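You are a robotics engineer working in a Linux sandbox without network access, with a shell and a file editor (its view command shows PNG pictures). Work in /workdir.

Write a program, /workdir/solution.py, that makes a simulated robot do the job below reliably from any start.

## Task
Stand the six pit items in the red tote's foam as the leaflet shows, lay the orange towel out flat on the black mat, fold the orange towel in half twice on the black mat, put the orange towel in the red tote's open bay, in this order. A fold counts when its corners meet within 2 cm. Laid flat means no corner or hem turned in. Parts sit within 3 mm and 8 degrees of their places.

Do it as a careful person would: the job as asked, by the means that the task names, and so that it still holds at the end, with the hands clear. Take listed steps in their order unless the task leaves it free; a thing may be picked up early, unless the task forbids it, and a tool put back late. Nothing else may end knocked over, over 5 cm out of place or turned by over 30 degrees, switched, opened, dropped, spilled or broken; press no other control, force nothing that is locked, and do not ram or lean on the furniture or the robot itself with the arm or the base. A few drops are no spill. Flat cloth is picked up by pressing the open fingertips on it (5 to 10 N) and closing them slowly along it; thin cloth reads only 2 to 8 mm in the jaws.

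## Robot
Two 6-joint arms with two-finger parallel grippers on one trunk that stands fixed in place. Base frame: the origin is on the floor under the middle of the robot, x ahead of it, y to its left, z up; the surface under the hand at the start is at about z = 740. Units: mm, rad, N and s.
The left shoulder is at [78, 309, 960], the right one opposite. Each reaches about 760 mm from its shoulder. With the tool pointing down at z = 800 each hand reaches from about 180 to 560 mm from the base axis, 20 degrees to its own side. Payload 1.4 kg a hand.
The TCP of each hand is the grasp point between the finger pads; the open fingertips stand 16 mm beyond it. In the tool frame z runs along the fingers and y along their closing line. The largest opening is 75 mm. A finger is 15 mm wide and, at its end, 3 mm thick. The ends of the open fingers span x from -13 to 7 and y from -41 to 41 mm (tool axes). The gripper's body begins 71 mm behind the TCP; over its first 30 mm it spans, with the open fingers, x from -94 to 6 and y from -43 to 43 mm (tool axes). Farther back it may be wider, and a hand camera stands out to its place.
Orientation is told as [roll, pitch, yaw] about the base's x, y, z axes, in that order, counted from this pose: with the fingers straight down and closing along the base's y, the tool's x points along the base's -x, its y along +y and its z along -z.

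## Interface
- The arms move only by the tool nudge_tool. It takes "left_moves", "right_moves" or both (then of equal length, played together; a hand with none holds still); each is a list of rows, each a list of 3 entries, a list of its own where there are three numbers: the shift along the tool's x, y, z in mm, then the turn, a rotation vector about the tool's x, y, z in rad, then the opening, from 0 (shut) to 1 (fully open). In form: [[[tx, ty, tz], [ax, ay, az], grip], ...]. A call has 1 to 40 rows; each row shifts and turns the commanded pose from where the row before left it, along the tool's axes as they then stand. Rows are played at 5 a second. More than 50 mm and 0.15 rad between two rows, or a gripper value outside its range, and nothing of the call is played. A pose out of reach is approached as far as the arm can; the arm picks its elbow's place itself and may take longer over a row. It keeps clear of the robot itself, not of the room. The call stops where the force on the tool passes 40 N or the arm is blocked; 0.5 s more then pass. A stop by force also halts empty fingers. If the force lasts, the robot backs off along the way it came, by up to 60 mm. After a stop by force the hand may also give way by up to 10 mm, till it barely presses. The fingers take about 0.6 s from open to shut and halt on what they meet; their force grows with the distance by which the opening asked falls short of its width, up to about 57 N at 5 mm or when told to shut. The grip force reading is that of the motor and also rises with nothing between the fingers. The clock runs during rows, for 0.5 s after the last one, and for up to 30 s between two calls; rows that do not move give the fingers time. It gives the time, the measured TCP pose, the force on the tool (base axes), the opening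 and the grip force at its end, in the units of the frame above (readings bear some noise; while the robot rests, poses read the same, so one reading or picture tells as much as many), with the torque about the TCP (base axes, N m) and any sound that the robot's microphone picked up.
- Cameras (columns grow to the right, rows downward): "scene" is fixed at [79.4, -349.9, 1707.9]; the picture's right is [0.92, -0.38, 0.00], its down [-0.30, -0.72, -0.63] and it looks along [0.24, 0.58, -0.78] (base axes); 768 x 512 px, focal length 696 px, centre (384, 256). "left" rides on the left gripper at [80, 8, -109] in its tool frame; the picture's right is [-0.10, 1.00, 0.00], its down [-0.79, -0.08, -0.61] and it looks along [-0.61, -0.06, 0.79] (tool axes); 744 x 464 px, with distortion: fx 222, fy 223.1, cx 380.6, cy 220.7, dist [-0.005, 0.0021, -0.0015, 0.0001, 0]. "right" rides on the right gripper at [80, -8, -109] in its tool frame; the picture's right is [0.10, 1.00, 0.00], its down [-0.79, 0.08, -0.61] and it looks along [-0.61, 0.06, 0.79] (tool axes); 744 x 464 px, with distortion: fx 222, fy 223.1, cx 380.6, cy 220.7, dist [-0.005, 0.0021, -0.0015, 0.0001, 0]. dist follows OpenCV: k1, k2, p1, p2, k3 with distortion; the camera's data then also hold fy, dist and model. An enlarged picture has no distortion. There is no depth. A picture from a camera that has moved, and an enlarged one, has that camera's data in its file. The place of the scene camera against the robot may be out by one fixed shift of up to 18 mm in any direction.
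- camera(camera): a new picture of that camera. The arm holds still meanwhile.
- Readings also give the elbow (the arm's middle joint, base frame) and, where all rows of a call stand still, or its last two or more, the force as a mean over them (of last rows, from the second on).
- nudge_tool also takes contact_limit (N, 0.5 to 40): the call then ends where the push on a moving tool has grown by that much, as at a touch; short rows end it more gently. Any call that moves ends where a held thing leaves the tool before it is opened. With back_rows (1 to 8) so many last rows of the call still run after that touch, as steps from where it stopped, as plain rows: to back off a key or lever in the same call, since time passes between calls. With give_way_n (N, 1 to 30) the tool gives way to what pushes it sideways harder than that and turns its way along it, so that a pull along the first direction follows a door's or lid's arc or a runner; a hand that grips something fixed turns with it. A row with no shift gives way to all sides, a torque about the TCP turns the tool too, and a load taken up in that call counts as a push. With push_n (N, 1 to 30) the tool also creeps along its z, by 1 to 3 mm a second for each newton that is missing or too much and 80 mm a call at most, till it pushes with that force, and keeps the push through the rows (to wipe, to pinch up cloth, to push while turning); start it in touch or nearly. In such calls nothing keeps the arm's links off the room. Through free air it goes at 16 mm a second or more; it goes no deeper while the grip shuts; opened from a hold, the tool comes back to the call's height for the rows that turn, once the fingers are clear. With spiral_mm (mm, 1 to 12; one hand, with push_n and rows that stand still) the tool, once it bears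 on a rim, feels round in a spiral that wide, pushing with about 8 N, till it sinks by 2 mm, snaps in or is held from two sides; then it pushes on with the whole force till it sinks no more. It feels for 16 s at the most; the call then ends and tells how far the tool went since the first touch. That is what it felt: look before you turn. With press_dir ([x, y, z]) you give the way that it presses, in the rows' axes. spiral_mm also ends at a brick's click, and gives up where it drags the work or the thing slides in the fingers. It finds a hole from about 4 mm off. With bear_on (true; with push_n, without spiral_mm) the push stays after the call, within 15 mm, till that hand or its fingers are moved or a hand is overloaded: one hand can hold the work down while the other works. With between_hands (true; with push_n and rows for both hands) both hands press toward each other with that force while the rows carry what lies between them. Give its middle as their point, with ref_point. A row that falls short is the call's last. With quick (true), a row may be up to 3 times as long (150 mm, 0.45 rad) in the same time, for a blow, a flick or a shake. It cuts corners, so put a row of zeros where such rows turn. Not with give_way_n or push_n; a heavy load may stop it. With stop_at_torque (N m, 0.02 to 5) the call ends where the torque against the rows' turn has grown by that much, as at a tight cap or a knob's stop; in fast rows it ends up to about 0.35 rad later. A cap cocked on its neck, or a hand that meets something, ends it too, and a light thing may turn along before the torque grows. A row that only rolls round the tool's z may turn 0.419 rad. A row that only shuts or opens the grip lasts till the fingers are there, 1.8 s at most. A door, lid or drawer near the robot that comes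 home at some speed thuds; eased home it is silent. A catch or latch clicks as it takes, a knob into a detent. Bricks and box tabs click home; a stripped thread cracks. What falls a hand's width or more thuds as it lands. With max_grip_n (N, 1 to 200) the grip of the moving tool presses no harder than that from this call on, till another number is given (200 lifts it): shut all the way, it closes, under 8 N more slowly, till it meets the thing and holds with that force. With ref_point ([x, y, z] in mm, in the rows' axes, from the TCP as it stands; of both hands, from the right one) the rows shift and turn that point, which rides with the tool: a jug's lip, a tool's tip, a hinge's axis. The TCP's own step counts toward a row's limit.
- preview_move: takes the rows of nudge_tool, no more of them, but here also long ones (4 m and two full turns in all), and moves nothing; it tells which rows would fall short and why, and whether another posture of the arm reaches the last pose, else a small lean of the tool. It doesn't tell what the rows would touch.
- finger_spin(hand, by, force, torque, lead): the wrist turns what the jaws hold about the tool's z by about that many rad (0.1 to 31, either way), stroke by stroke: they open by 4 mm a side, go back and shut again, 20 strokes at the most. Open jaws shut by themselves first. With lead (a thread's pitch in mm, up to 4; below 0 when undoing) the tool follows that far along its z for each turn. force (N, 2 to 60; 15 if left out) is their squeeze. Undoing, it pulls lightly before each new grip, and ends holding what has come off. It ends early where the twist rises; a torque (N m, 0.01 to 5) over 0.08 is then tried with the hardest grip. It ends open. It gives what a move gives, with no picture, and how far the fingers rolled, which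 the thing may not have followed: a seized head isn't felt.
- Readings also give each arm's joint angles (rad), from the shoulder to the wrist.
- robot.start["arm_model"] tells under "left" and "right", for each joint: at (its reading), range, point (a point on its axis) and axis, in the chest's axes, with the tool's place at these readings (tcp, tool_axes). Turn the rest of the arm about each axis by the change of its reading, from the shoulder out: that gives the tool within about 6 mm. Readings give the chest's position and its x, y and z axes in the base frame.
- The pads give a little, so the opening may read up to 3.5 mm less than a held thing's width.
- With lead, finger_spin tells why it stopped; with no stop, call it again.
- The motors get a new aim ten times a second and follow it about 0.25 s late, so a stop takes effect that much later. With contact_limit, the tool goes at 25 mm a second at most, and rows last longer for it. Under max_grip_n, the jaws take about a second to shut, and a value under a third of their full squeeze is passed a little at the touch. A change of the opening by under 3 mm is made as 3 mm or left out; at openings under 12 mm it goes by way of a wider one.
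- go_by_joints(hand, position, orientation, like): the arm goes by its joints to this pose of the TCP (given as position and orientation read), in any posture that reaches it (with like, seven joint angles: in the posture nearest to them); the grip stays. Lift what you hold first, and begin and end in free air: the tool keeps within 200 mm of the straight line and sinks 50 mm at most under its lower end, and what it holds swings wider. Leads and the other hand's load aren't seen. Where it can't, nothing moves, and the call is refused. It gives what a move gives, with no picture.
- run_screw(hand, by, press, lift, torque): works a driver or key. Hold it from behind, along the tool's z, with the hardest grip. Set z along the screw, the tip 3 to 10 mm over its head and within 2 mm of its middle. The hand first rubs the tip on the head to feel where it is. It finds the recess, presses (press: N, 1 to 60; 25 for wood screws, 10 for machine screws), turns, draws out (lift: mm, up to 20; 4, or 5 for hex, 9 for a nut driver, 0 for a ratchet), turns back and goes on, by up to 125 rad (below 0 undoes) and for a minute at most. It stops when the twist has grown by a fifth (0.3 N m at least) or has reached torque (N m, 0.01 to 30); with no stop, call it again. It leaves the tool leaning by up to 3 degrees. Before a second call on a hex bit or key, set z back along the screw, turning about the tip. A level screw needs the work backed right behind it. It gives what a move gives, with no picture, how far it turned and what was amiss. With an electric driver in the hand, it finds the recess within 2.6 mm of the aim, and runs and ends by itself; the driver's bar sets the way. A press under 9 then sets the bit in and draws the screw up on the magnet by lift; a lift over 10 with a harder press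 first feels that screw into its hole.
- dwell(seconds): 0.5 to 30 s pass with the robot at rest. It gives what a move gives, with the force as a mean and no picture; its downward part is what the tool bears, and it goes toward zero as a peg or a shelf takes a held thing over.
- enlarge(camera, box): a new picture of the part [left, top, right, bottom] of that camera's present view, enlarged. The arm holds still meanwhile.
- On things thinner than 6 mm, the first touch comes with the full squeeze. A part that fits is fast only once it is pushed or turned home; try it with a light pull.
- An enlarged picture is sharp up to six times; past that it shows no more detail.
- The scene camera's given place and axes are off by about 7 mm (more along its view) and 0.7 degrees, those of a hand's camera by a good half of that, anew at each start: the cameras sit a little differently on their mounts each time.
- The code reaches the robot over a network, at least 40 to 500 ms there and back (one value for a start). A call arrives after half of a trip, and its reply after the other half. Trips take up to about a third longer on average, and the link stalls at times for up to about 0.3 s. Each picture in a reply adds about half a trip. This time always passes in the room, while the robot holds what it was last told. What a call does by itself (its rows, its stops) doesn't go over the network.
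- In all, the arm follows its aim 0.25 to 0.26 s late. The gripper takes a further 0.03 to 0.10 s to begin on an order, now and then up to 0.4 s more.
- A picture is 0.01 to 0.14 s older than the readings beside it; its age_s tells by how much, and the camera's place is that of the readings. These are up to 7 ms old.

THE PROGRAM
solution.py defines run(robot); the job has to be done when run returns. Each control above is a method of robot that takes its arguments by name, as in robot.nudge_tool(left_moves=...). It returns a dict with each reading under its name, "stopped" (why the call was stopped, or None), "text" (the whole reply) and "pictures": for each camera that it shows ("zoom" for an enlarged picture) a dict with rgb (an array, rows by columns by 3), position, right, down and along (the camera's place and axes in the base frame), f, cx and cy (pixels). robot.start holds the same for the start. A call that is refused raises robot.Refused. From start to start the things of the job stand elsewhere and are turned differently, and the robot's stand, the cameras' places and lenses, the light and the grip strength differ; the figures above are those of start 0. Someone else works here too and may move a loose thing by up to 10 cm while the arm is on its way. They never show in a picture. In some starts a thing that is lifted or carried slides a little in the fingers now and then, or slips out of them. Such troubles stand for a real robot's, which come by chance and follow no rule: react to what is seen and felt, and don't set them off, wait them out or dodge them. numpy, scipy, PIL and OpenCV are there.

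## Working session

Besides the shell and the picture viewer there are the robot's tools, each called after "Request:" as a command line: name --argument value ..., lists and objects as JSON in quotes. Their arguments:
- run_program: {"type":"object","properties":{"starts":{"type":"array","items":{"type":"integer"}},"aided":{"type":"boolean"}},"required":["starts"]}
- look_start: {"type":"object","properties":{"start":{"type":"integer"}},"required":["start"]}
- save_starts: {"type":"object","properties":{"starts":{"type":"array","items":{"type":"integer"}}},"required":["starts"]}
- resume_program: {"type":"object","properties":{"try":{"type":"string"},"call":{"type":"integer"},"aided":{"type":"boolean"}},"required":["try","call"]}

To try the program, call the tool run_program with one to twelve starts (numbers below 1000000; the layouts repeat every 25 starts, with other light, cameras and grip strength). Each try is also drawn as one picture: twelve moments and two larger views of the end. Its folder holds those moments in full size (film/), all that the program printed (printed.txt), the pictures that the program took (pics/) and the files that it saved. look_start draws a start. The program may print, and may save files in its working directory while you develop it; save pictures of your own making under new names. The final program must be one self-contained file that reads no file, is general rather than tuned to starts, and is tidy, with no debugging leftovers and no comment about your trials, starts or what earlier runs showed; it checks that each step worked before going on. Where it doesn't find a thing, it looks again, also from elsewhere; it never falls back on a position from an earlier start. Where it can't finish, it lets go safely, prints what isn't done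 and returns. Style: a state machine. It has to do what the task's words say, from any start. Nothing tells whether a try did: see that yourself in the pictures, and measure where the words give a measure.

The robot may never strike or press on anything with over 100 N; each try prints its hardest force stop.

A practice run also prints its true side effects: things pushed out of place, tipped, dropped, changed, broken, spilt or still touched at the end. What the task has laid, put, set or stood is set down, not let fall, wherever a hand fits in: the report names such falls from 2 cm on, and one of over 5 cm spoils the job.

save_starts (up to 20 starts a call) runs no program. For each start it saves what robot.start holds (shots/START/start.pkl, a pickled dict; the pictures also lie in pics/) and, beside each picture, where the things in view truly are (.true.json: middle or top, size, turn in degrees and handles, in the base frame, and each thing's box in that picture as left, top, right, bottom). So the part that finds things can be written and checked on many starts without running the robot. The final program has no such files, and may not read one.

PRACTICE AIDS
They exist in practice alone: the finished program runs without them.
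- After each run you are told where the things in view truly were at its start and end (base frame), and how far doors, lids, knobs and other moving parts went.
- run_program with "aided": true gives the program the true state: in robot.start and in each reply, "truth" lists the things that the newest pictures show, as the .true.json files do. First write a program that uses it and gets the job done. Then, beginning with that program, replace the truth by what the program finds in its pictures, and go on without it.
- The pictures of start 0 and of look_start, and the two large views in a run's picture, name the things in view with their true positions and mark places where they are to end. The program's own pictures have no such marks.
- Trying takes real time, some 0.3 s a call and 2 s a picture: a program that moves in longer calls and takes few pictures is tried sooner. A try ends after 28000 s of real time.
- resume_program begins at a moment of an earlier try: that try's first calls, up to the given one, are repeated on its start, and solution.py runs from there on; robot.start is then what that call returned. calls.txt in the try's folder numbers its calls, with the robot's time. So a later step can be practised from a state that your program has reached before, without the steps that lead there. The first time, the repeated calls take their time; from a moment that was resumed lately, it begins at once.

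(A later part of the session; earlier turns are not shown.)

```bash
cd /workdir/dev && cat ttrace.py e14.py full.py tw.py harness.py fx.py X T L; cat ed.py e_.py
```

```text
LIMIT=2100; VERB=0
def tw(tag=''):
    r=wtruth('orange towel')
    if r is None: return
    c,o=r; dbg('TOWEL',tag,c.astype(int).tolist(),o); return c
def film(rig,tag='',cam='scene'):
    if 'orange towel' not in SPY.truth: return
    p=rig.look(cam); return tw(tag)
def _wrapc(cls,n,after=None,before=None):
    f=getattr(cls,n)
    def g(self,*a,**k):
        if before: before(self,*a,**k)
        r=f(self,*a,**k)
        if after: after(self,r,*a,**k)
        return r
    setattr(cls,n,g)
def _cs(c): return f'({c.place[0]:.0f},{c.place[1]:.0f} a{np.degrees(c.angle):.0f} b{c.blunt:.0f})'
_wrapc(Spread,'__init__',lambda s,r,*a,**k:VERB and (dbg('  SPREAD area %.2f open %d'%(s.area/112000,s.open_ended.sum()),*map(_cs,s.corners)),tw()))
_wrapc(ClothHands,'pinch_at',lambda s,r,ts,*a,**k:[dbg('  PINCH',h,(T@inverse(FROM_TIPS))[:2,3].round(),'closing',np.degrees(heading(T[:3,1])).round(),'lean',np.degrees(np.arcsin(-T[2,0])).round(),'width',s.rig.width(h),'tips',s.tips(h).round()) for h,T in ts.items()])
_wrapc(ClothHands,'stretch',lambda s,r,*a,**k:(dbg('  SPAN',r),film(s.rig,'stretched')))
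_wrapc(ClothHands,'sweep',lambda s,r,ways,*a,**k:max(length(ways[h][-1]-s.tips(h)) for h in ways)>22 and dbg('  swept',*[f'{h[0]} {np.round(ways[h][-1])} {s.tips(h).round()} lean {np.degrees(np.arccos(-s.rig.tool(h)[2,2])):.0f} w{s.rig.width(h)}' for h in ways]))
_wrapc(ClothHands,'release',before=lambda s,*a:film(s.rig,'before release'))
def gap(tag):
    if 'orange towel' not in SPY.truth: return
    c=wtruth('orange towel')[0]; c=c[np.lexsort((c[:,2],(c[:,1]-c[:,1].min())//200))]; g=max(length(a[:2]-b[:2]) for a in c for b in c)
    dbg('   GAP',tag,*([int(g),(c[1:]-c[0]).astype(int).tolist()] if g<150 else ['pairs',(c[1::2]-c[::2]).astype(int).tolist()]),'at',c[0])
_wrapc(ClothHands,'steer',lambda s,r,ways,*a,**k:(VERB or max(length(ways[h][-1][0]-s.tips(h)) for h in ways)>9) and dbg('  steered',*[f'{h[0]} {np.round(ways[h][-1][0])} {s.tips(h).round()} f{s.rig.tool(h)[:3,2].round(2)} w{s.rig.width(h)}' for h in ways]))
_wrapc(ClothHands,'survey',lambda s,r,*a,**k:(dbg('  BOX %.2f'%(r.area/112000),*[np.round(x) for x in r.box(np.pi/2)[::2]],*map(_cs,r.corners)),tw(),gap('survey') if len(a)>1 else 0))
def _near(p):
    r=wtruth('orange towel')
    return [] if r is None else [(c-at_height(p,0.)).round().astype(int).tolist() for c in r[0] if length(c[:2]-p)<110]
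_wrapc(Spread,'corner_near',lambda s,r,*a:dbg('  corner',r.place.round(),'true-seen',*_near(r.place)))
_wrapc(Spread,'is_neat',lambda s,r,f:dbg('  NEAT',f,r,'cut',[int(length(s.rim-s.box_corner(0.,*e)).min()) for e in itertools.product((-1,1),repeat=2)]))
def _rs(machine,patience):
    state=machine.begin
    while state is not None and patience>0 and time.time()-SPY.t0<LIMIT:
        it=getattr(machine,'item',None)
        dbg('STATE',state.__name__,it.name if it else '',wtruth(it.name) if it else '','call',SPY.n,'real %.0f'%(time.time()-SPY.t0))
        try: state=state()
        except StepFailed as failure:
            print(f"Setback: {failure}."); state,patience=machine.recover,patience-1
run_states=_rs
def peek(rig,tag): rig.snapshot('scene'); C=ClothHands(rig); return tw(f'{tag} tips {C.tips("left").round()} {C.tips("right").round()}')
@harness
def run(robot):
    rig=prep(robot); S=Spreader(rig,None); S.begin(); C=S.cloth
    s=C.survey(np.zeros(2)); S.spread=s
    S.pair={h:s.corner_near(s.box_corner(0.,-1,SIDE[h]),60) for h in HANDS}
    S.take_edge(); span=C.span()-5; E=Edge(np.zeros(2),0.); dbg('call',SPY.n)
    for v,run,cl,far in ((48,100,25,110),(48,100,10,80),(75,150,25,70),(100,200,25,50)):
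        H=270+cl
        C.sweep(E.marks(span,(far-run,H)),E.along,30); rig.call('dwell',seconds=1.5); peek(rig,'hang')
        C.sweep(E.marks(span,(far,H),(far-120,H-150)),E.along,v); peek(rig,f'landed {v} {run} {cl} {far}')
        C.sweep(E.marks(span,(-145,25)),E.along,25); peek(rig,'laid')
    for path in ([(-215,285),(-130,250),(-30,135),(-60,90),(-135,45)],):
        for p in path:
            C.sweep(E.marks(span,p),E.along,20); peek(rig,f'S {p}')
            if p[1]<140: [rig.look(h) for h in HANDS]
def _trace(cls):
    for n,f in list(vars(cls).items()):
        if n in('begin','choose','search','hover','pick','carry_over','insert','set_down','release','draw_tote_out','finish','slide_tote_back','recover','put_aside'):
            def g(self,f=f,n=n):
                it=getattr(self,'item',None); dbg('STATE',n,it.name if it else '',wtruth(it.name) if it else ''); return f(self)
            setattr(cls,n,g)
_trace(Packer)
_plan=Packer.plan
def _plan2(self,*a):
    t=time.time(); tr=_plan(self,*a); T=tr.start@tr.grasp; E=tr.end@tr.grasp
    dbg('PLAN',self.item.name,tr.hand,'lean',np.degrees(np.arcsin(-T[2,0])),np.degrees(np.arcsin(-E[2,0])),'w',tr.width,tr.into_pocket,tr.start[:3,3],tr.start[2,:3],'->',tr.end[:3,3],tr.end[2,:3],time.time()-t); return tr
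Packer.plan=_plan2
_fi=fit_item
def fit_item(p,it,F,cov):
    G,fit=_fi(p,it,F,cov)
    who=sys._getframe(1).f_code.co_name
    if who!='find_item': dbg('    ',who,it.name,fit.matched,fit.share,np.degrees(fit.change[:3]),fit.change[3:],'mid',carry(G,np.array([[0,0,it.height/2]]))[0],'tilt',np.degrees(np.arccos(min(1,G[2,2]))),wtruth(it.name))
    return G,fit
_fd=find_item
def find_item(p,it,tote,tipped=False,expected=None):
    c,F=_fd(p,it,tote,tipped,expected)
    if tipped: dbg('     find',it.name,c,*(() if F is None else (carry(F,np.array([[0,0,it.height/2]]))[0],F[2,:3])),wtruth(it.name))
    return c,F
_run=run
@harness
def run(robot):
    _run(robot)
def prep(robot):
    rig=Rig(robot); rig.filled=set(ITEMS)
    run_states(Settler(rig),2)
    P=Packer(rig)
    for it in ITEMS.values(): P.note(it,P.pocket(it))
    for h in HANDS: rig.look(h)
    for it in ITEMS.values(): P.note(it,P.pocket(it))
    return rig
import sys, os, time, pickle, traceback, io
class Spy:
    def __init__(s, robot):
        s.r = robot; s.start = robot.start; s.Refused = robot.Refused; s.n = 0; s.truth = {}; s.t0=time.time(); s.rig=None
        s.upd(robot.start); s.log=open('log.txt','w',buffering=1)
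    def upd(s, r):
        for t in r.get('truth') or []: s.truth[t['name']] = t
    def __getattr__(s, name):
        def f(**k):
            t = time.time(); r = getattr(s.r, name)(**k); s.n += 1; s.upd(r)
            o = f'  [{s.n}] {name} '
            for h in ('left','right'):
                if h+'_moves' in k and name=='nudge_tool':
                    o += f"{h[0]}x{len(k[h+'_moves'])} p{r[h+'_position']} F{r[h+'_wrist_force']} w{r[h+'_gripper_width']} g{r[h+'_grip_force']} "
            o += ' '.join(f'{a}={b}' for a, b in k.items() if not a.endswith('_moves'))
            extra=[l for l in r['text'].split('\n') if not l.startswith(('left_','right_','time_s','chest','taken','enlarged','head pan')) and 'joints allow' not in l]
            s.log.write(o + f" t={r.get('time_s')} real={time.time()-t:.1f} {r['stopped'] or ''} {extra or ''}\n")
            return r
        return f
SPY=None
def dbg(*a): SPY.log.write(' '.join(str(np.round(x,2) if isinstance(x,(np.ndarray,float)) else x) for x in a)+'\n')
def keep(name,obj): pickle.dump(obj,open(name+'.pkl','wb'))
def picdump(p): return dict(camera=p.camera,rgb=p.rgb.astype(np.uint8),focal=p.focal,centre=p.centre,dist=p.dist,frame=p.frame,hidden=p.hidden,locked=p.locked)
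def wtruth(name):
    if name not in SPY.truth or 'black mat' not in SPY.truth: return None
    m=SPY.truth['black mat']; W=inverse(flat_pose(m['top'][0],m['top'][1],np.radians(m['yaw']+90),742.)); t=SPY.truth[name]
    if 'own_corners' in t: return carry(W,np.array(t['own_corners'])).round(), t['lies_open']
    return carry(W,np.array([t['centre']]))[0].round(1), t['yaw']-m['yaw']-90, t['tilt']
_see=Calibration.see_station
def _see2(self,p,*a,**k):
    f=_see(self,p,*a,**k)
    if SPY and SPY.n: dbg(f'     fix {p.camera} {f.matched} {f.share:.2f} d',np.degrees(f.change[:3]).round(1),f.change[3:6].round(1),'sd',np.sqrt(np.diag(f.cov))[3:6].round(1),'tote',self['tote'].round(2))
    return f
Calibration.see_station=_see2
_reg=Rig.register
def _reg2(self,p,*a,**k):
    _reg(self,p,*a,**k)
    d=picdump(p); d['covered']=cv2.imencode('.png',p.covered)[1]; d['truth']=dict(SPY.truth); d['base']=self.calibration.base
    d['tools']={h:self.tool(h) for h in HANDS}; d['widths']={h:self.width(h) for h in HANDS}; d['tote']=self.calibration.tote
    d['rgb']=cv2.imencode('.png',d['rgb'])[1]; d['hidden']=cv2.imencode('.png',d['hidden'])[1]
    keep(f'p{SPY.n:03d}_{p.camera}',d)
    return p
Rig.register=_reg2
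_init=Rig.__init__
def _init2(self,robot): _init(self,robot); SPY.rig=self
Rig.__init__=_init2
def harness(fn):
    def run(robot):
        global SPY
        np.set_printoptions(suppress=True,linewidth=200)
        SPY = Spy(robot); out=sys.stdout; sys.stdout=SPY.log
        try: fn(SPY)
        except Exception: SPY.log.write(traceback.format_exc()); out.write(traceback.format_exc()[-200:])
        sys.stdout=out; [print(l.strip()[:150]) for l in open('log.txt') if l.startswith(('Setback','Not done','The pit'))]; print('real %.0f s'%(time.time()-SPY.t0))
    return run
ORDER=[]
def stack(rig,tag):
    rig.snapshot('scene'); c=wtruth('orange towel')[0]
    if not ORDER: ORDER[:]=np.argsort(c[:,2])
    c=c[ORDER]; dbg('  STACK',tag,'along',c[1:,1]-c[0,1],'side',c[1:,0]-c[0,0],'z',c[:,2],'at',c[0,:2],'call',SPY.n); return c
def stepwise(split=True):
    _wrapc(ClothHands,'touch',lambda s,r,h,*a:stack(s.rig,f'touched {s.tips(h).round()}'))
    _wrapc(Rig,'shift',lambda s,r,h,*a,**k:(stack(s,f'shifted {ClothHands(s).tips(h).round()}'),))
    _wrapc(ClothHands,'slip_off',lambda s,r,h,*a:stack(s.rig,'released'),before=lambda s,h,*a:s.rig.look(h[0]))
    f=ClothHands.steer
    def steer(s,ways,speed=15):
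        stack(s.rig,'before steer')
        for i in range(0,len(list(ways.values())[0]),split):
            r=f(s,{h:w[i:i+split] for h,w in ways.items()},speed); stack(s.rig,'')
        return r
    ClothHands.steer=steer
def package(robot,place,evened):
    F=Folder(prep(robot)); F.folds,F.evened,F.place=2,evened,np.array(place,float); F.begin=F.check_folds; return F
def strip(robot,place,order=(3,0,1,2)):
    ORDER[:]=order
    F=Folder(prep(robot)); F.folds,F.place=1,np.array(place,float); F.begin=F.check_folds; return F
def stop_at(name): setattr(Folder,name,lambda s,*a:None)
_n=Spread.is_neat
Spread.is_neat=lambda s,f:_n(s,f) or True
def drapes(robot,trials):
    F=Folder(prep(robot)); C=F.cloth; rig=F.rig; F.begin()(); F.spreader.spread.box=lambda t:(np.array([-21.,3]),-0.022,0); F.take_middle(); dbg('line',F.line); L=Edge(np.array([70,-10.]),0.)
    C.steer({h:F.drape_way(h,L)[1:3] for h in HANDS},12)
    for t,path,*span in trials:
        s=span[0] if span else 340; ts=np.broadcast_to(t,len(path))
        C.steer({h:[(L.mark(h,s,0,165),0,ts[0])] for h in HANDS},25)
        C.steer({h:[(L.mark(h,s,*p),0,u) for p,u in zip(path,ts)] for h in HANDS},12); rig.snapshot('scene'); gap(f'{t} {path} {s}')
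#!/bin/bash
cd /workdir/dev; printf "@harness\ndef run(robot):\n    $1\n" > e12.py; python3 build.py tw.py ttrace.py fx.py e12.py
#!/bin/bash
for f in /workdir/runs/$1*/log.txt; do echo "== $f"; grep -v "^ *\[\|fix \|^ *[~^]*$" $f | sed 's/, /,/g;s/\.\([] ]\)/\1/g;s/  */ /g' | awk '$0!=p{print} {p=$0}' | cut -c1-${2:-170}; done
#!/bin/bash
grep -v "camera=\|fix \|^ *[~^]*$" /workdir/runs/$1*/log.txt | sed 's/press_dir=\[[^]]*\]//;s/nudge_tool//;s/the force on the tool changed.*/CONTACT/;s/; the commanded pose.*//;s/max_grip_n=[0-9]*//' | cut -c1-${2:-170}
import glob
class Ed:
    def __init__(s,n): s.f=glob.glob(f'/workdir/src/{n}_*.py')[0] if isinstance(n,int) or n.isdigit() else n; s.s=open(s.f).read()
    def rep(s,a,b):
        assert s.s.count(a)==1,(s.s.count(a),a); s.s=s.s.replace(a,b); return s.save()
    def span(s,a,z,b):
        assert s.s.count(a)==1,(s.s.count(a),a); i=s.s.index(a); j=s.s.index(z,i+1) if z else len(s.s); s.s=s.s[:i]+b+s.s[j:]; return s.save()
    def before(s,a,b): return s.rep(a,b+a)
    def save(s): open(s.f,'w').write(s.s); return s
from ed import Ed
e=Ed(30)
e.span("    def pass_through(","    def rest_pose",'''    def pass_through(self, marks, speed, opening=None, slack=35):
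        """Plays equally long chains of base-frame aims, one for each hand, at an even pace."""
        marks = {hand: [self.aim[hand], *way] for hand, way in marks.items()}
        steps = {hand: np.array([twist_between(a, b) for a, b in zip(way, way[1:])]) for hand, way in marks.items()}
        quick = bool(speed >= 50)
        pace = np.max([np.maximum(length(way[:, 3:]) / speed, length(way[:, :3]) / (0.4 if quick else 0.135))
                       for way in steps.values()], 0)
        time = np.r_[0, np.cumsum(pace + 1e-6)]
        rows = np.interp(np.linspace(0, time[-1], int(np.ceil(time[-1])) + 1)[1:-1], time, np.arange(len(time)))
        aims = {hand: [twisted(way[int(row)], steps[hand][int(row)] * (row % 1)) for row in rows] + way[-1:] * 2
                for hand, way in marks.items()}
        stopped = self.play(aims, None if opening is None else dict.fromkeys(marks, opening), quick=quick)
        for hand, way in marks.items():
            if stopped or length(self.read(hand)[:3, 3] - way[-1][:3, 3]) > slack:
                raise StepFailed(f"the {hand} arm fell short ({stopped or 'out of reach'})")

''')
e=Ed(45)
e.rep("""JOINT_HIGH - 0.02))[6]
        rig.pass_through(aims, speed)""","""JOINT_HIGH - 0.02))[6]
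        rig.pass_through(aims, speed, slack=80)""")
```

```bash
cd /workdir && cat src/35_finding.py
```

```text
# ---------------------------------------------------------------- finding the six items

WORK_LOW, WORK_HIGH = np.array([-195.0, -540.0]), np.array([195.0, 320.0])


def turned(*sections):
    return np.vstack([at_height(ring(32) * radius, z) for radius, z in sections])


def boxed(half, low, high, y=0.0, rounding=0.2):
    quarters = ring(32).reshape(4, 8, 2)
    corners = (np.sign(quarters[:, 1:2]) * np.subtract(half, rounding) + rounding * quarters).reshape(-1, 2)
    return np.vstack([at_height(corners + [0, y], z) for z in (low, high)])


@dataclass
class Item:
    """An item as convex parts about the middle of its foot, turned as it stands in its pocket."""
    name: str
    hues: tuple         # degrees, then the least saturation; empty for white
    coloured: list
    dark: list
    grip_height: float
    symmetry: int       # how many turns about its axis leave it alike

    def __post_init__(self):
        self.middle, self.half = POCKETS[self.name]
        self.points = np.vstack(self.coloured + self.dark)
        self.height = self.points[:, 2].max()
        self.round = len(self.half) == 1

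    def sunk(self):
        """What shows of the item above the foam when it is seated."""
        lowest = [-np.inf, -np.inf, FOAM_TOP - POCKET_FLOOR]
        coloured, dark = ([np.maximum(part, lowest) for part in parts if part[:, 2].max() > lowest[2]]
                          for parts in (self.coloured, self.dark))
        return replace(self, coloured=coloured, dark=dark)

    def resting_poses(self, tipped):
        """Its poses on a level surface at the origin, upright first, with the span of distinct yaws."""
        quarter = np.pi / 2
        turns = [np.eye(3), turn_about(1, quarter)]
        turns += [turn_about(1, -quarter)] if self.symmetry == 1 else []
        turns += [turn_about(0, quarter)] if self.symmetry == 2 else []
        turns += [turn_about(1, np.pi)] if self.height < 50 and self.symmetry > 1 else []
        poses = []
        for turn in turns if tipped else turns[:1]:
            points = self.points @ turn.T
            low, high = points.min(0), points.max(0)
            span = 2 * np.pi / (self.symmetry if abs(turn[2, 2]) > 0.5 else 1)
            poses.append((pose(-at_height((low + high) / 2, low[2]), turn), span))
        return poses


ITEMS = {item.name: item for item in [
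    Item("pink grease pot", (292, 337, 0.3), [turned((14, 0), (14, 26))], [turned((14, 26), (14, 35))], 30, 24),
    Item("purple step gauge", (245, 290, 0.35),
         [boxed((7, 18), 0, 29, -22)] + [boxed((7, 5.5), 0, 26 - 3 * i, 1.5 + 11 * i) for i in range(4)], [], 31, 1),
    Item("blue cleaner bottle", (195, 230, 0.6), [turned((10.5, 0.4), (10.5, 45), (7, 51))],
         [turned((7, 51), (7, 59)), turned((3.9, 59), (1.6, 72))], 44, 24),
    Item("yellow oil bottle", (35, 66, 0.5), [turned((13, 0.4), (13, 51), (9.3, 56))],
         [turned((7, 56.5), (7, 65)), turned((3.9, 65), (1.6, 78))], 49, 24),
    Item("green battery tin", (120, 185, 0.35),
         [boxed((15.7, 27.7), 0, 26, rounding=4.4), boxed((16, 28), 26, 34, rounding=4.4)], [], 32, 2),
    Item("clear wheel tube", (), [turned((16, 0), (16, 5)), turned((16, 43), (16, 48))],
         [turned((12.8, 5), (12.8, 43))], 42, 24)]}


def likeness(picture, hues):
    """How much each pixel has the colour, from 0 to 1."""
    hue, saturation, value = cv2.split(cv2.cvtColor(cv2.GaussianBlur(picture.rgb, (0, 0), 0.8), cv2.COLOR_RGB2HSV))
    if not hues:
        mat = picture.project(at_height(np.random.default_rng(0).uniform(-1, 1, (3000, 2)) * MAT_HALF, 0.0))
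        mat = picture.sample(value, mat)[picture.shows(mat)]
        dark = np.percentile(mat, 35) if len(mat) > 20 else 50
        return np.float32(np.clip((value * (1 - saturation) - dark) / (20 + 1.2 * dark) - 0.3, 0, 1) * (saturation < 0.4))
    first, last, least = hues
    return np.float32(((hue > first) & (hue < last)) * np.clip((saturation - least) / 0.12 + 0.5, 0, 1)
                      * np.clip(saturation * value / 10 - 0.8, 0, 1))


def silhouette(picture, item, frame):
    """Points of the item on its visible outline, and the outline's normals in the picture."""
    parts = item.coloured + item.dark
    hulls = []
    for part in parts:
        pixels = picture.project(carry(frame, part))
        order = cv2.convexHull(np.float32(pixels), returnPoints=False).ravel()
        order = np.r_[order, order[0]]
        hulls.append((part[order], pixels[order], unit(np.diff(pixels[order], axis=0))[:, ::-1] * [1, -1]))
    ranges = [length(carry(frame, part).mean(0) - picture.eye) for part in parts]
    spacing = max(3.0, 2.5 * picture.focal[0] / ranges[0])
    points, normals = [], []
    for i, (corners, pixels, outward) in enumerate(hulls):
        way = np.r_[0, np.cumsum(length(np.diff(pixels, axis=0)))]
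        stops = np.arange(spacing / 2, way[-1], spacing)
        local = np.column_stack([np.interp(stops, way, column) for column in corners.T])
        at = picture.project(carry(frame, local))
        seen = picture.shows(at)
        for j, (_, other, other_outward) in enumerate(hulls):
            if j != i and (ranges[j] < ranges[i] or not item.dark):
                seen &= np.sum((at[:, None] - other[:-1]) * other_outward, -1).max(1) > 0.5
        points.append(local[seen])
        normals.append(outward[np.searchsorted(way, stops) - 1][seen])
    return np.vstack(points), np.vstack(normals)


def fit_item(picture, item, frame, cov):
    """The item's pose refined on its outline; cov is the doubt of a twist about its middle."""
    middle = frame @ pose([0, 0, item.height / 2])

    def moved(change):
        return twisted(middle, change) @ pose([0, 0, -item.height / 2])

    def edges_at(change):
        points, normals = silhouette(picture, item, moved(change))
        noise = max(1.0, 0.3 * picture.focal[0] / length(middle[:3, 3] - picture.eye))
        return [Edges(lambda d: picture.project(carry(moved(d), points)), normals,
                      lambda *where: any_step(picture, *where), noise)]

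    fit = fit_edges(edges_at, cov)
    return moved(fit.change), fit


def colour_spots(picture, colour, z, size):
    """Places in the work area, at height z, that stand out by the colour; the clearest first."""
    cell = 3.0
    grid = np.stack(np.meshgrid(*(np.arange(a - 45, b + 45, cell) for a, b in zip(WORK_LOW, WORK_HIGH))), -1)
    pixels = picture.project(at_height(grid, z))
    view = np.float32(picture.sample(colour, pixels) * picture.shows(pixels))
    spots = cv2.GaussianBlur(view, (0, 0), size / cell / 4) - cv2.GaussianBlur(view, (0, 0), size / cell / 1.6)
    peaks = (spots == cv2.dilate(spots, np.ones((15, 15)))) & (spots > 0.08)
    peaks &= ((grid > WORK_LOW) & (grid < WORK_HIGH)).all(-1)
    return grid[peaks][np.argsort(-spots[peaks])]


def match_colour(picture, colour, item, frame, reach):
    """Slides the item's coloured shape over the picture; gives the best pose and how well it agrees."""
    middle = carry(frame, np.vstack(item.coloured)).mean(0)
    at = picture.project(middle)
    step = max(1.0, picture.focal[0] / max(picture.depth(middle), 40))
    parts = [(carry(frame, part), i < len(item.coloured)) for i, part in enumerate(item.coloured + item.dark)]
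    half = int(min(abs(picture.project(carry(frame, item.points)) - at).max() / step, 90)) + 5
    shape = np.zeros((2 * half + 1,) * 2, np.uint8)
    for points, coloured in sorted(parts, key=lambda part: -length(part[0].mean(0) - picture.eye)):
        corners = np.int32(((picture.project(points) - at) / step + half) * 16)
        cv2.fillConvexPoly(shape, cv2.convexHull(corners), int(coloured), shift=4)
    rim = cv2.dilate(shape, np.ones((9, 9))) - shape
    pixels = at + step * (np.moveaxis(np.indices((2 * (half + reach) + 1,) * 2)[::-1], 0, -1) - half - reach)
    window = picture.sample(colour, pixels)
    glare = (picture.sample(picture.rgb, pixels).max(-1) > 240) & (window < 0.5)
    seen = np.float32(picture.shows(pixels) & ~glare)
    window *= seen
    inside, around, area = (cv2.matchTemplate(image, np.float32(mask), cv2.TM_CCORR)
                            for image, mask in ((window, shape), (window, rim), (seen, shape)))
    agreement = inside / (0.6 * area + 0.4 * shape.sum() + 1.5 * around + 1)
    best = np.unravel_index(agreement.argmax(), agreement.shape)
    found = picture.on_plane(at + step * (np.array(best[::-1]) - reach), middle[2])
    return agreement[best], shifted(frame, found - middle)


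def ground_height(tote, place):
    """Height of the surface under a place: mat, foam or bay."""
    local = carry(inverse(tote), at_height(place, 0.0)[None])[0, :2]
    if (abs(local - FOAM_MIDDLE) < FOAM_HALF + 3).all():
        return FOAM_TOP
    return BAY_FLOOR if (abs(local) < TOTE_HALF).all() else 0.0


def find_item(picture, item, tote, tipped=False, expected=None):
    """How sure it is (0 to 1) that the picture shows the item, and its pose on the mat or the tote."""
    colour = likeness(picture, item.hues)
    matches = []
    for face, (rest, span) in enumerate(item.resting_poses(tipped)):
        heights = carry(rest, np.vstack(item.coloured))[:, 2]
        spots = colour_spots(picture, colour, heights.mean() if item.hues else heights.max() - 2, 30)
        for spot in spots[:3 if item.hues else 8]:
            tries = [match_colour(picture, colour, item, flat_pose(*spot, yaw, ground_height(tote, spot)) @ rest, 28)
                     for yaw in np.arange(0, span - 0.1, np.radians(10))]
            _, frame = max(tries, key=lambda match: match[0])
            for yaw in np.arange(0, span - 0.1, np.pi):
                either_way = frame @ inverse(rest) @ flat_pose(0, 0, yaw) @ rest
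                matches.append((match_colour(picture, colour, item, either_way, 14), 0.85 if face else 1.0))
    matches = sorted(matches, key=lambda match: -match[0][0] * match[1])[:4 + 2 * tipped]
    if expected is not None:
        matches.append(((match_colour(picture, colour, item, expected, 3)[0], expected), 1.0))
    found = [(0.0, None)]
    for (agreement, frame), likely in matches:
        if agreement > 0.2:
            frame, fit = fit_item(picture, item, frame, np.diag(np.square([0.003, 0.003, 0.08, 2.5, 2.5, 0.3])))
            found.append((likely * agreement ** 0.4 * fit.share ** 0.6, frame))
    return max(found, key=lambda match: match[0])


def towel_pixels(picture):
    """How much of each pixel the towel covers. Bright light turns it yellow; pale orange is reflected light."""
    rgb = cv2.GaussianBlur(picture.rgb, (0, 0), 0.8)
    hue, saturation, value = cv2.split(cv2.cvtColor(rgb, cv2.COLOR_RGB2HSV))
    glare = np.clip((value - 200) / 45, 0, 1)
    orange = (hue > 12) & (hue < 38 + 18 * glare) & (saturation > 0.42 - 0.2 * glare) & (saturation * value > 10)
    _, labels, stats, _ = cv2.connectedComponentsWithStats(cv2.erode(np.uint8(orange), np.ones((4, 4))))
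    core = np.uint8((labels > 0) & (stats[labels, cv2.CC_STAT_AREA] > 150))
    chroma = saturation * value * cv2.dilate(core, np.ones((8, 8)), anchor=(3, 3))
    return np.maximum(cv2.erode(core, np.ones((3, 3))), chroma / np.maximum(cv2.dilate(chroma, np.ones((7, 7))), 12))


def towel_heap(pictures):
    """The crumpled towel as an obstacle: where all the pictures that show the place are orange."""
    grid = np.stack(np.meshgrid(np.arange(-220, 221, 5.0), np.arange(-280, 321, 5.0)), -1)
    votes = np.zeros(grid.shape[:2])
    for picture in pictures:
        pixels = picture.project(at_height(grid, 12.0))
        orange = cv2.dilate(picture.orange, np.ones((7, 7)))
        votes += picture.shows(pixels) * np.where(picture.sample(orange, pixels) > 0.5, 1, -1)
    count, labels, stats, _ = cv2.connectedComponentsWithStats(np.uint8(votes > 0))
    if count < 2 or stats[1:, 4].max() < 100:
        return None
    return Heap(cv2.convexHull(np.float32(grid[labels == 1 + stats[1:, 4].argmax()]))[:, 0], 85.0)
```

```bash
cd /workdir && cat src/40_items.py
```

```text
# ---------------------------------------------------------------- standing the items in the foam

ITEM_GRIP_N = 35
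PICK_PLAY, RELEASE_PLAY = 16.0, 8.0
TOTE_ROOM_X, TOTE_ROOM_Y = 30.0, 26.0      # how far the tote can slide before it meets the leaflet or the mat


def grasps_of(item):
    """Tool poses in the item's frame, as [like turn of the item, kind of grasp], with each kind's width and cost."""
    kinds = []
    for azimuth in np.arange(0, 2 * np.pi / item.symmetry - 0.01, np.pi / 2):
        width = 2 * (item.half[0] if item.round else abs(turn_about(2, azimuth)[:2, 1] @ item.half))
        for lean, back in itertools.product(np.radians(np.arange(-180, 180, 7.5)), (0, 9)):
            if width < FULL_OPENING - 10:
                tool = pose([0, -9 * (item.symmetry == 1), item.grip_height], tool_turn(azimuth, lean))
                kinds.append((tool @ pose([0, 0, -back]), round(width), back / 15 + width / 100))
    tools, widths, costs = map(np.array, zip(*kinds))
    return flat_pose(0, 0, np.arange(item.symmetry) * 2 * np.pi / item.symmetry)[:, None] @ tools, widths, costs


def block_of(item, frame):
    if frame[2, 2] > 0.95:
        return Block(frame, item.half, item.height)
    points = carry(frame, item.points)
    middle, sides, degrees = cv2.minAreaRect(np.float32(points[:, :2]))
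    return Block(flat_pose(*middle, np.radians(degrees)), (sides[0] / 2, sides[1] / 2), points[:, 2].max())


def like_turn(item, frame, wanted):
    """Among the poses in which the item looks as in this one, the one turned most like the wanted pose."""
    count = 360 if item.round else item.symmetry
    frames = frame @ flat_pose(0, 0, np.arange(count) * 2 * np.pi / count)
    return frames[np.sum(frames[:, :3, :3] * wanted[:3, :3], (1, 2)).argmax()]


@dataclass
class Transfer:
    """One pick and place; the grasp is the tool's pose in the item's frame."""
    hand: str
    grasp: np.ndarray
    width: float
    start: np.ndarray
    end: np.ndarray
    into_pocket: bool


class Packer:
    """States that stand the six items in the foam; each state gives the next one."""

    def __init__(self, rig):
        self.rig = rig
        self.poses = {}
        self.item = self.transfer = self.tote_home = None
        self.drawn_out = False
        self.setbacks = Counter()
        self.chance = np.random.default_rng(0)

    def undone(self):
        return [f"stand the {name} in the foam" for name in ITEMS if name not in self.rig.filled]

    def begin(self):
        rig = self.rig
        pictures = [rig.look(camera, MAT_CORNERS, margin=8) for camera in ("scene",) + HANDS]
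        self.tote_home = rig.calibration.tote
        self.survey(pictures, 0.5)
        heap = towel_heap(pictures)
        if heap is not None:
            rig.blocks["towel"] = heap
        return self.choose

    def choose(self):
        waiting = [item for name, item in ITEMS.items() if name not in self.rig.filled and self.setbacks[name] < 12]
        if not waiting:
            return self.finish
        for self.item in waiting:
            if self.item.name not in self.poses:
                return self.search
        swept = self.swept_by_tote()
        in_the_way = [item for item in waiting
                      if swept is not None and swept.across(carry(self.poses[item.name], item.points)).min() < 0]
        if swept is not None and not in_the_way:
            return self.draw_tote_out
        self.item = (in_the_way or waiting)[0]
        self.transfer = self.plan(swept)
        return self.hover

    def search(self):
        rig, item = self.rig, self.item
        for hand, target in rig.lookouts():
            rig.go(hand, rig.viewpoint(hand, target, 300), opening=FULL_OPENING)
            rig.look(hand)
            picture = rig.look(hand, target + at_height(ring(8) * 190, 0.0))
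            self.survey([picture], 0.6)
            sure, frame = find_item(picture, item, rig.calibration.tote, tipped=True)
            if sure > 0.3 and self.examine(hand, item, frame):
                return self.choose
        self.setbacks[item.name] += 5
        raise StepFailed(f"the {item.name} is nowhere to be seen")

    def hover(self):
        rig, item, transfer = self.rig, self.item, self.transfer
        tool = transfer.start @ transfer.grasp
        tool[2, 3] = carry(transfer.start, item.points)[:, 2].max() + FINGERTIP + 20
        rig.go(transfer.hand, tool, opening=FULL_OPENING)
        self.survey([rig.look(transfer.hand)], 0.68)
        if not self.examine(transfer.hand, item, self.poses[item.name]):
            raise StepFailed(f"the {item.name} is not where it was seen")
        self.note(item, like_turn(item, self.poses[item.name], transfer.start))
        if length(carry(self.poses[item.name] - transfer.start, item.points)).max() < 7:
            return self.pick
        self.setbacks[item.name] += 0.4
        return self.choose

    def pick(self):
        rig, item, transfer, hand = self.rig, self.item, self.transfer, self.transfer.hand
        tool = self.poses[item.name] @ transfer.grasp
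        rig.grip(hand, transfer.width + PICK_PLAY)
        rig.settle(hand, shifted(tool, (rig.tool(hand)[2, 3] - tool[2, 3] - 10) * UP), within=3.5, tries=3)
        if rig.lower(hand, tool):
            raise StepFailed(f"the fingers met something on their way down to the {item.name}")
        rig.settle(hand, tool, within=1.3, tries=3)
        rig.grip(hand, transfer.width - 1, rows=3, max_grip_n=ITEM_GRIP_N)
        rig.grip(hand, 0)
        if not -4.5 < rig.width(hand) - transfer.width < 2.5:
            raise StepFailed(f"the fingers did not close on the {item.name}")
        grasp = inverse(self.poses[item.name]) @ rig.tool(hand)
        across = carry(inverse(grasp), item.points)[:, 1]
        self.forget(item)
        self.hold(grasp @ pose([0, (across.min() + across.max()) / 2, 0]))
        rig.shift(hand, 25 * UP, speed=12)
        return self.carry_over

    def carry_over(self):
        rig, hand = self.rig, self.transfer.hand
        self.check_hold()
        goal = self.end_tool(32 if self.transfer.into_pocket else 18)
        rig.make_way(hand, goal)
        rig.glide(hand, goal)
        self.look_in_hand()
        return self.insert if self.transfer.into_pocket else self.set_down

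    def insert(self):
        rig, hand = self.rig, self.transfer.hand
        depth = FOAM_TOP - POCKET_FLOOR
        for attempt in range(4):
            if rig.pose_costs(hand, self.end_tool(4)[None], rig.width(hand))[0] >= NEVER:
                raise StepFailed(f"the {self.item.name} sits badly in the fingers")
            rig.settle(hand, self.end_tool(depth + 7), within=1.5)
            self.look_in_hand()
            rig.settle(hand, self.end_tool(depth + 2), within=0.6)
            rig.shift(hand, -24 * UP, speed=3, contact_limit=8)
            if attempt and self.height_left() > 3.5:
                rig.play({hand: [rig.aim[hand]] * 2}, push_n=8, spiral_mm=4, press_dir=(-rig.tool(hand)[2, :3]).tolist())
            self.check_hold()
            if self.height_left() < 7:
                return self.release
            rig.shift(hand, (30 if attempt else 20) * UP, speed=10)
            rig.hang_free(hand)
            rig.calibration.loosen("tote", [1, 1, 0.005])
        raise StepFailed(f"the {self.item.name} does not go into its pocket")

    def set_down(self):
        self.rig.settle(self.transfer.hand, self.end_tool(6), within=2, tries=3)
        self.rig.shift(self.transfer.hand, -14 * UP, speed=3, contact_limit=6)
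        return self.release

    def release(self):
        rig, item, transfer, hand = self.rig, self.item, self.transfer, self.transfer.hand
        plays = [play for play in (24, 16, 12) if rig.clearance(hand, rig.joints(hand), ("table", "foam", "rim"),
                                                                transfer.width + play) > 2]
        rig.grip(hand, transfer.width + max(plays, default=RELEASE_PLAY), rows=3)
        rig.load[hand] = None
        rig.shift(hand, (item.height + 15) * UP, speed=12)
        rig.calibration.loosen("tote", [0.7, 0.7, 0.004])
        self.note(item, transfer.end)
        self.survey([rig.look(hand)], 0.68, but=item)
        if transfer.into_pocket and not self.check_seat(hand, item):
            raise StepFailed(f"the {item.name} is not seated")
        self.setbacks[item.name] += 0.6
        return self.choose

    def draw_tote_out(self):
        self.drag_tote(shifted(self.tote_home, self.tote_shift()), lift=6)
        self.drawn_out = True
        return self.choose

    def finish(self):
        rig = self.rig
        foam = carry(rig.calibration.tote, at_height(FOAM_MIDDLE, FOAM_TOP)[None])[0]
        hand = rig.nearest_hand(foam)
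        rig.go(hand, rig.viewpoint(hand, foam, 240), opening=FULL_OPENING)
        rig.look(hand)
        seated = [self.check_seat(hand, ITEMS[name], least=0.3) for name in sorted(rig.filled)]
        return self.slide_tote_back if all(seated) else self.choose

    def slide_tote_back(self):
        shift = (self.rig.calibration.tote - self.tote_home)[:3, 3]
        if self.drawn_out and length(shift) > 45 and self.setbacks["tote"] < 3:
            self.setbacks["tote"] += 1
            self.drag_tote(shifted(self.tote_home, [TOTE_ROOM_X, TOTE_ROOM_Y / 2, 0]), lift=0)
        return None

    def recover(self):
        """Sets down what is still held, lets go and rises."""
        rig = self.rig
        if self.item is not None:
            self.setbacks[self.item.name] += 1
        for hand in HANDS:
            if rig.holds(hand) and self.transfer.into_pocket:
                return self.put_aside
            rig.let_go(hand)
        return self.choose if self.tote_home is not None else self.begin

    def put_aside(self):
        rig, transfer = self.rig, self.transfer
        transfer.into_pocket = False
        rig.shift(transfer.hand, 15 * UP)
        frames = self.relay_poses(replace(self.item, symmetry=1), False)
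        costs = rig.pose_costs(transfer.hand, frames @ transfer.grasp, transfer.width + PICK_PLAY)
        transfer.end = frames[(costs + frames[:, 1, 3] / 500).argmin()]
        return self.carry_over

    def pocket(self, item):
        return self.rig.calibration.tote @ flat_pose(*item.middle, 0, POCKET_FLOOR)

    def note(self, item, frame):
        self.poses[item.name] = frame
        self.rig.blocks[item.name] = block_of(item, frame)

    def forget(self, item):
        self.poses.pop(item.name, None)
        self.rig.blocks.pop(item.name, None)
        self.rig.filled.discard(item.name)

    def survey(self, pictures, least, but=None):
        """Notes the waiting items that the pictures show in a new place."""
        for name, item in ITEMS.items():
            if name not in self.rig.filled and item is not but:
                sure, frame = max((find_item(picture, item, self.rig.calibration.tote) for picture in pictures),
                                  key=lambda match: match[0])
                if sure > least and (name not in self.poses or self.rig.blocks[name].across(frame[:3, 3]) > 0):
                    self.note(item, frame)

    def examine(self, hand, item, frame):
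        """Finds the item anew in an enlarged picture of its place; tells whether it is there."""
        picture = self.rig.look(hand, carry(frame, item.points), margin=25)
        sure, frame = find_item(picture, item, self.rig.calibration.tote, tipped=True, expected=frame)
        self.forget(item)
        if sure > 0.45:
            self.note(item, frame)
        return sure > 0.45

    def check_seat(self, hand, item, least=0.4):
        """Whether the item stands upright and fully down in its pocket."""
        rig = self.rig
        picture = rig.look(hand, carry(self.pocket(item), item.points), margin=25)
        seat = self.pocket(item)
        for name in rig.filled - {item.name}:
            if length(self.poses[name][:2, 3] - picture.eye[:2]) < length(seat[:2, 3] - picture.eye[:2]):
                picture.hide_hull(carry(self.pocket(ITEMS[name]), ITEMS[name].points), 1)
        frame, fit = fit_item(picture, item.sunk(), seat, np.diag(np.square([0.02, 0.02, 0.02, 0.6, 0.6, 1.5])))
        seated = fit.share > least and abs(frame[2, 3] - seat[2, 3]) < 3 and frame[2, 2] > np.cos(np.radians(7))
        self.forget(item)
        if seated:
            self.note(item, seat)
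            rig.filled.add(item.name)
        return seated

    def grasp_costs(self, hand, frames, play):
        """For each pose of the item and kind of grasp: what it costs, and with which like turn."""
        grasps, widths, extra = grasps_of(self.item)
        tools = frames[:, None, None] @ grasps
        costs = np.zeros(tools.shape[:-2]) + extra
        for width in set(widths):
            costs[..., widths == width] += self.rig.pose_costs(hand, tools[:, :, widths == width], width + play,
                                                               (self.item.name,))
        return costs.min(1), costs.argmin(1)

    def relay_poses(self, item, tipped, barred=None):
        """Poses on free parts of the mat where the item can be set down and taken anew."""
        spots = at_height(np.array(list(itertools.product(np.arange(-135, 136, 30), np.arange(-200, 201, 40)))), 10.0)
        room = self.rig.distance(spots, (item.name, "table"))
        if barred is not None:
            room = np.minimum(room, barred.across(spots))
        frames = []
        for rest, span in item.resting_poses(tipped):
            free = spots[room >= min(length(carry(rest, item.points)[:, :2]).max() + 15, room.max())]
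            for spot in self.chance.permutation(free)[:10 if tipped else 24]:
                frames += [flat_pose(*spot[:2], yaw) @ rest for yaw in np.arange(0, span - 0.1, np.pi / 6)]
        return np.array(frames)

    def plan(self, barred):
        """The first transfer of the cheapest chain that ends in the pocket, or else off the barred area."""
        item, start = self.item, self.poses[self.item.name]
        grasps, widths, _ = grasps_of(item)
        stops = [(start[None], PICK_PLAY), (self.pocket(item)[None], RELEASE_PLAY)]
        for enough in (2.5, NEVER / 2):
            frames = np.concatenate([part for part, _ in stops])
            costs, turns = np.stack([np.concatenate([self.grasp_costs(hand, *stop) for stop in stops], 1)
                                     for hand in HANDS], 2)
            costs += min(0.3 * int(self.setbacks[item.name]), 1.5) * self.chance.random(costs.shape)
            to_go = np.where(np.arange(len(frames)) == 1, 0.0, NEVER)
            for _ in range(3):
                to_go[2:] = (costs[2:] + (costs + to_go[:, None, None]).min(0)).min((1, 2)) + 1.0
            if barred is not None:
                to_go[1], to_go[2:] = NEVER, length(frames[2:, :3, 3] - start[:3, 3]) / 300
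            total = costs[0] + costs + to_go[:, None, None]
            end, hand, kind = np.unravel_index(total.argmin(), total.shape)
            if total.min() < enough:
                taken, put = (grasps[int(turns[i, hand, kind]), kind] for i in (0, end))
                return Transfer(HANDS[hand], taken, widths[kind], start, frames[end] @ put @ inverse(taken), end == 1)
            stops.append((self.relay_poses(item, start[2, 2] < 0.9, barred), PICK_PLAY))
        raise StepFailed(f"no grasp takes the {item.name} to its pocket")

    def hold(self, grasp):
        self.transfer.grasp = grasp
        self.rig.load[self.transfer.hand] = carry(inverse(grasp), self.item.points[::4])

    def check_hold(self):
        if self.rig.width(self.transfer.hand) < self.transfer.width - 8:
            raise StepFailed(f"the {self.item.name} slipped")

    def look_in_hand(self):
        """Measures how the item sits between the fingers."""
        rig, item, hand = self.rig, self.item, self.transfer.hand
        self.check_hold()
        rig.look(hand)
        points = carry(rig.tool(hand) @ inverse(self.transfer.grasp), item.points[item.points[:, 2] < 53])
        picture = rig.look(hand, np.vstack([points, points - 15 * UP]), margin=22)
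        tool = rig.tool(hand)
        axes = np.kron(np.eye(2), tool[:3, :3])

        def refit(frame, slid):
            doubt = [0.012, 0.05 * slid, 0.012, 2 * slid, 0.7, 2 * slid]
            return fit_item(picture, item, frame, axes @ np.diag(np.square(doubt)) @ axes.T)

        believed = tool @ inverse(self.transfer.grasp)
        (frame, fit), (slid_frame, slid_fit) = refit(believed, 1), refit(refit(believed, 4)[0], 1)
        if slid_fit.matched > 1.1 * fit.matched and slid_fit.share > fit.share:
            frame, fit = slid_frame, slid_fit
        if fit.share > 0.4:
            self.hold(inverse(frame) @ tool)

    def end_tool(self, above=0.0):
        end = self.transfer.end
        if self.transfer.into_pocket:
            end = like_turn(self.item, self.pocket(self.item), end)
        return shifted(end @ self.transfer.grasp, above * UP)

    def height_left(self):
        return (self.rig.tool(self.transfer.hand) - self.end_tool())[2, 3]

    def tote_shift(self):
        """The least shift of the tote that brings all pockets out from under the robot's shoulder plate."""
        shifts = np.array([(0, 0, 0)] + [(TOTE_ROOM_X, y, 0) for y in range(-30, 160, 2)], float)
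        points = np.vstack([carry(self.tote_home @ flat_pose(*item.middle, 0), item.points) for item in ITEMS.values()])
        room = self.rig.obstacles()["trunk"].across(points + shifts[:, None]).min(1)
        return shifts[np.argmax(np.minimum(room, 10) - 0.02 * length(shifts) - 8 * (length(shifts) > 45))]

    def swept_by_tote(self):
        """The area that has to be free for drawing the tote out; None if it can stay where it is."""
        if self.drawn_out or not self.tote_shift().any():
            return None
        return Block(shifted(self.tote_home, self.tote_shift()), tuple(TOTE_HALF + 18), RIM_TOP)

    def drag_tote(self, goal, lift):
        """Slides the tote to a pose by a grip on its rim, which is lifted a little to get it onto the mat."""
        rig = self.rig
        grasps = np.array([pose([x, TOTE_HALF[1] - 1.5, RIM_TOP], tool_turn(azimuth, lean))
                           for x in range(-30, 100, 15) for azimuth in (0, np.pi) for lean in (-0.25, 0, 0.25, 0.5)])
        costs = np.array([rig.pose_costs(hand, np.array([rig.calibration.tote, goal])[:, None] @ grasps, 26, ("rim",))
                          for hand in HANDS]).sum(1) + abs(grasps[:, 0, 3] + 15) / 100
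        side, best = np.unravel_index(costs.argmin(), costs.shape)
        if costs.min() >= NEVER:
            raise StepFailed("no hand reaches the tote's rim")
        hand = HANDS[side]
        rig.go(hand, shifted(rig.calibration.tote @ grasps[best], 40 * UP), opening=26)
        rig.look(hand)
        tool = rig.calibration.tote @ grasps[best]
        rig.settle(hand, shifted(tool, 28 * UP), within=3, tries=3)
        if rig.lower(hand, tool):
            raise StepFailed("the fingers met something on their way down to the rim")
        rig.settle(hand, tool, within=1.5, tries=3)
        rig.grip(hand, 0, rows=3, max_grip_n=ITEM_GRIP_N)
        grasp = inverse(rig.calibration.tote) @ rig.tool(hand)
        rig.shift(hand, 2.7 * lift * UP, speed=6)
        for height in (lift, 0):
            blocked = rig.lower(hand, shifted(goal @ grasp, height * UP), limit=20)
            if not blocked:
                rig.settle(hand, shifted(goal @ grasp, height * UP), within=2.5, tries=1)
            tote = rig.tool(hand) @ inverse(grasp)
            rig.calibration.move_tote([*tote[:2, 3], heading(tote[:, 0])])
            rig.look(hand)
            grasp = inverse(shifted(rig.calibration.tote, tote[2, 3] * UP)) @ rig.tool(hand)
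            if blocked:
                break
        rig.let_go(hand)
        rig.calibration.loosen("tote", [3, 3, 0.02])
        rig.look(hand)
        for name in rig.filled:
            self.note(ITEMS[name], self.pocket(ITEMS[name]))
        if length((rig.calibration.tote - goal)[:2, 3]) > 9:
            raise StepFailed("the tote did not follow")
```

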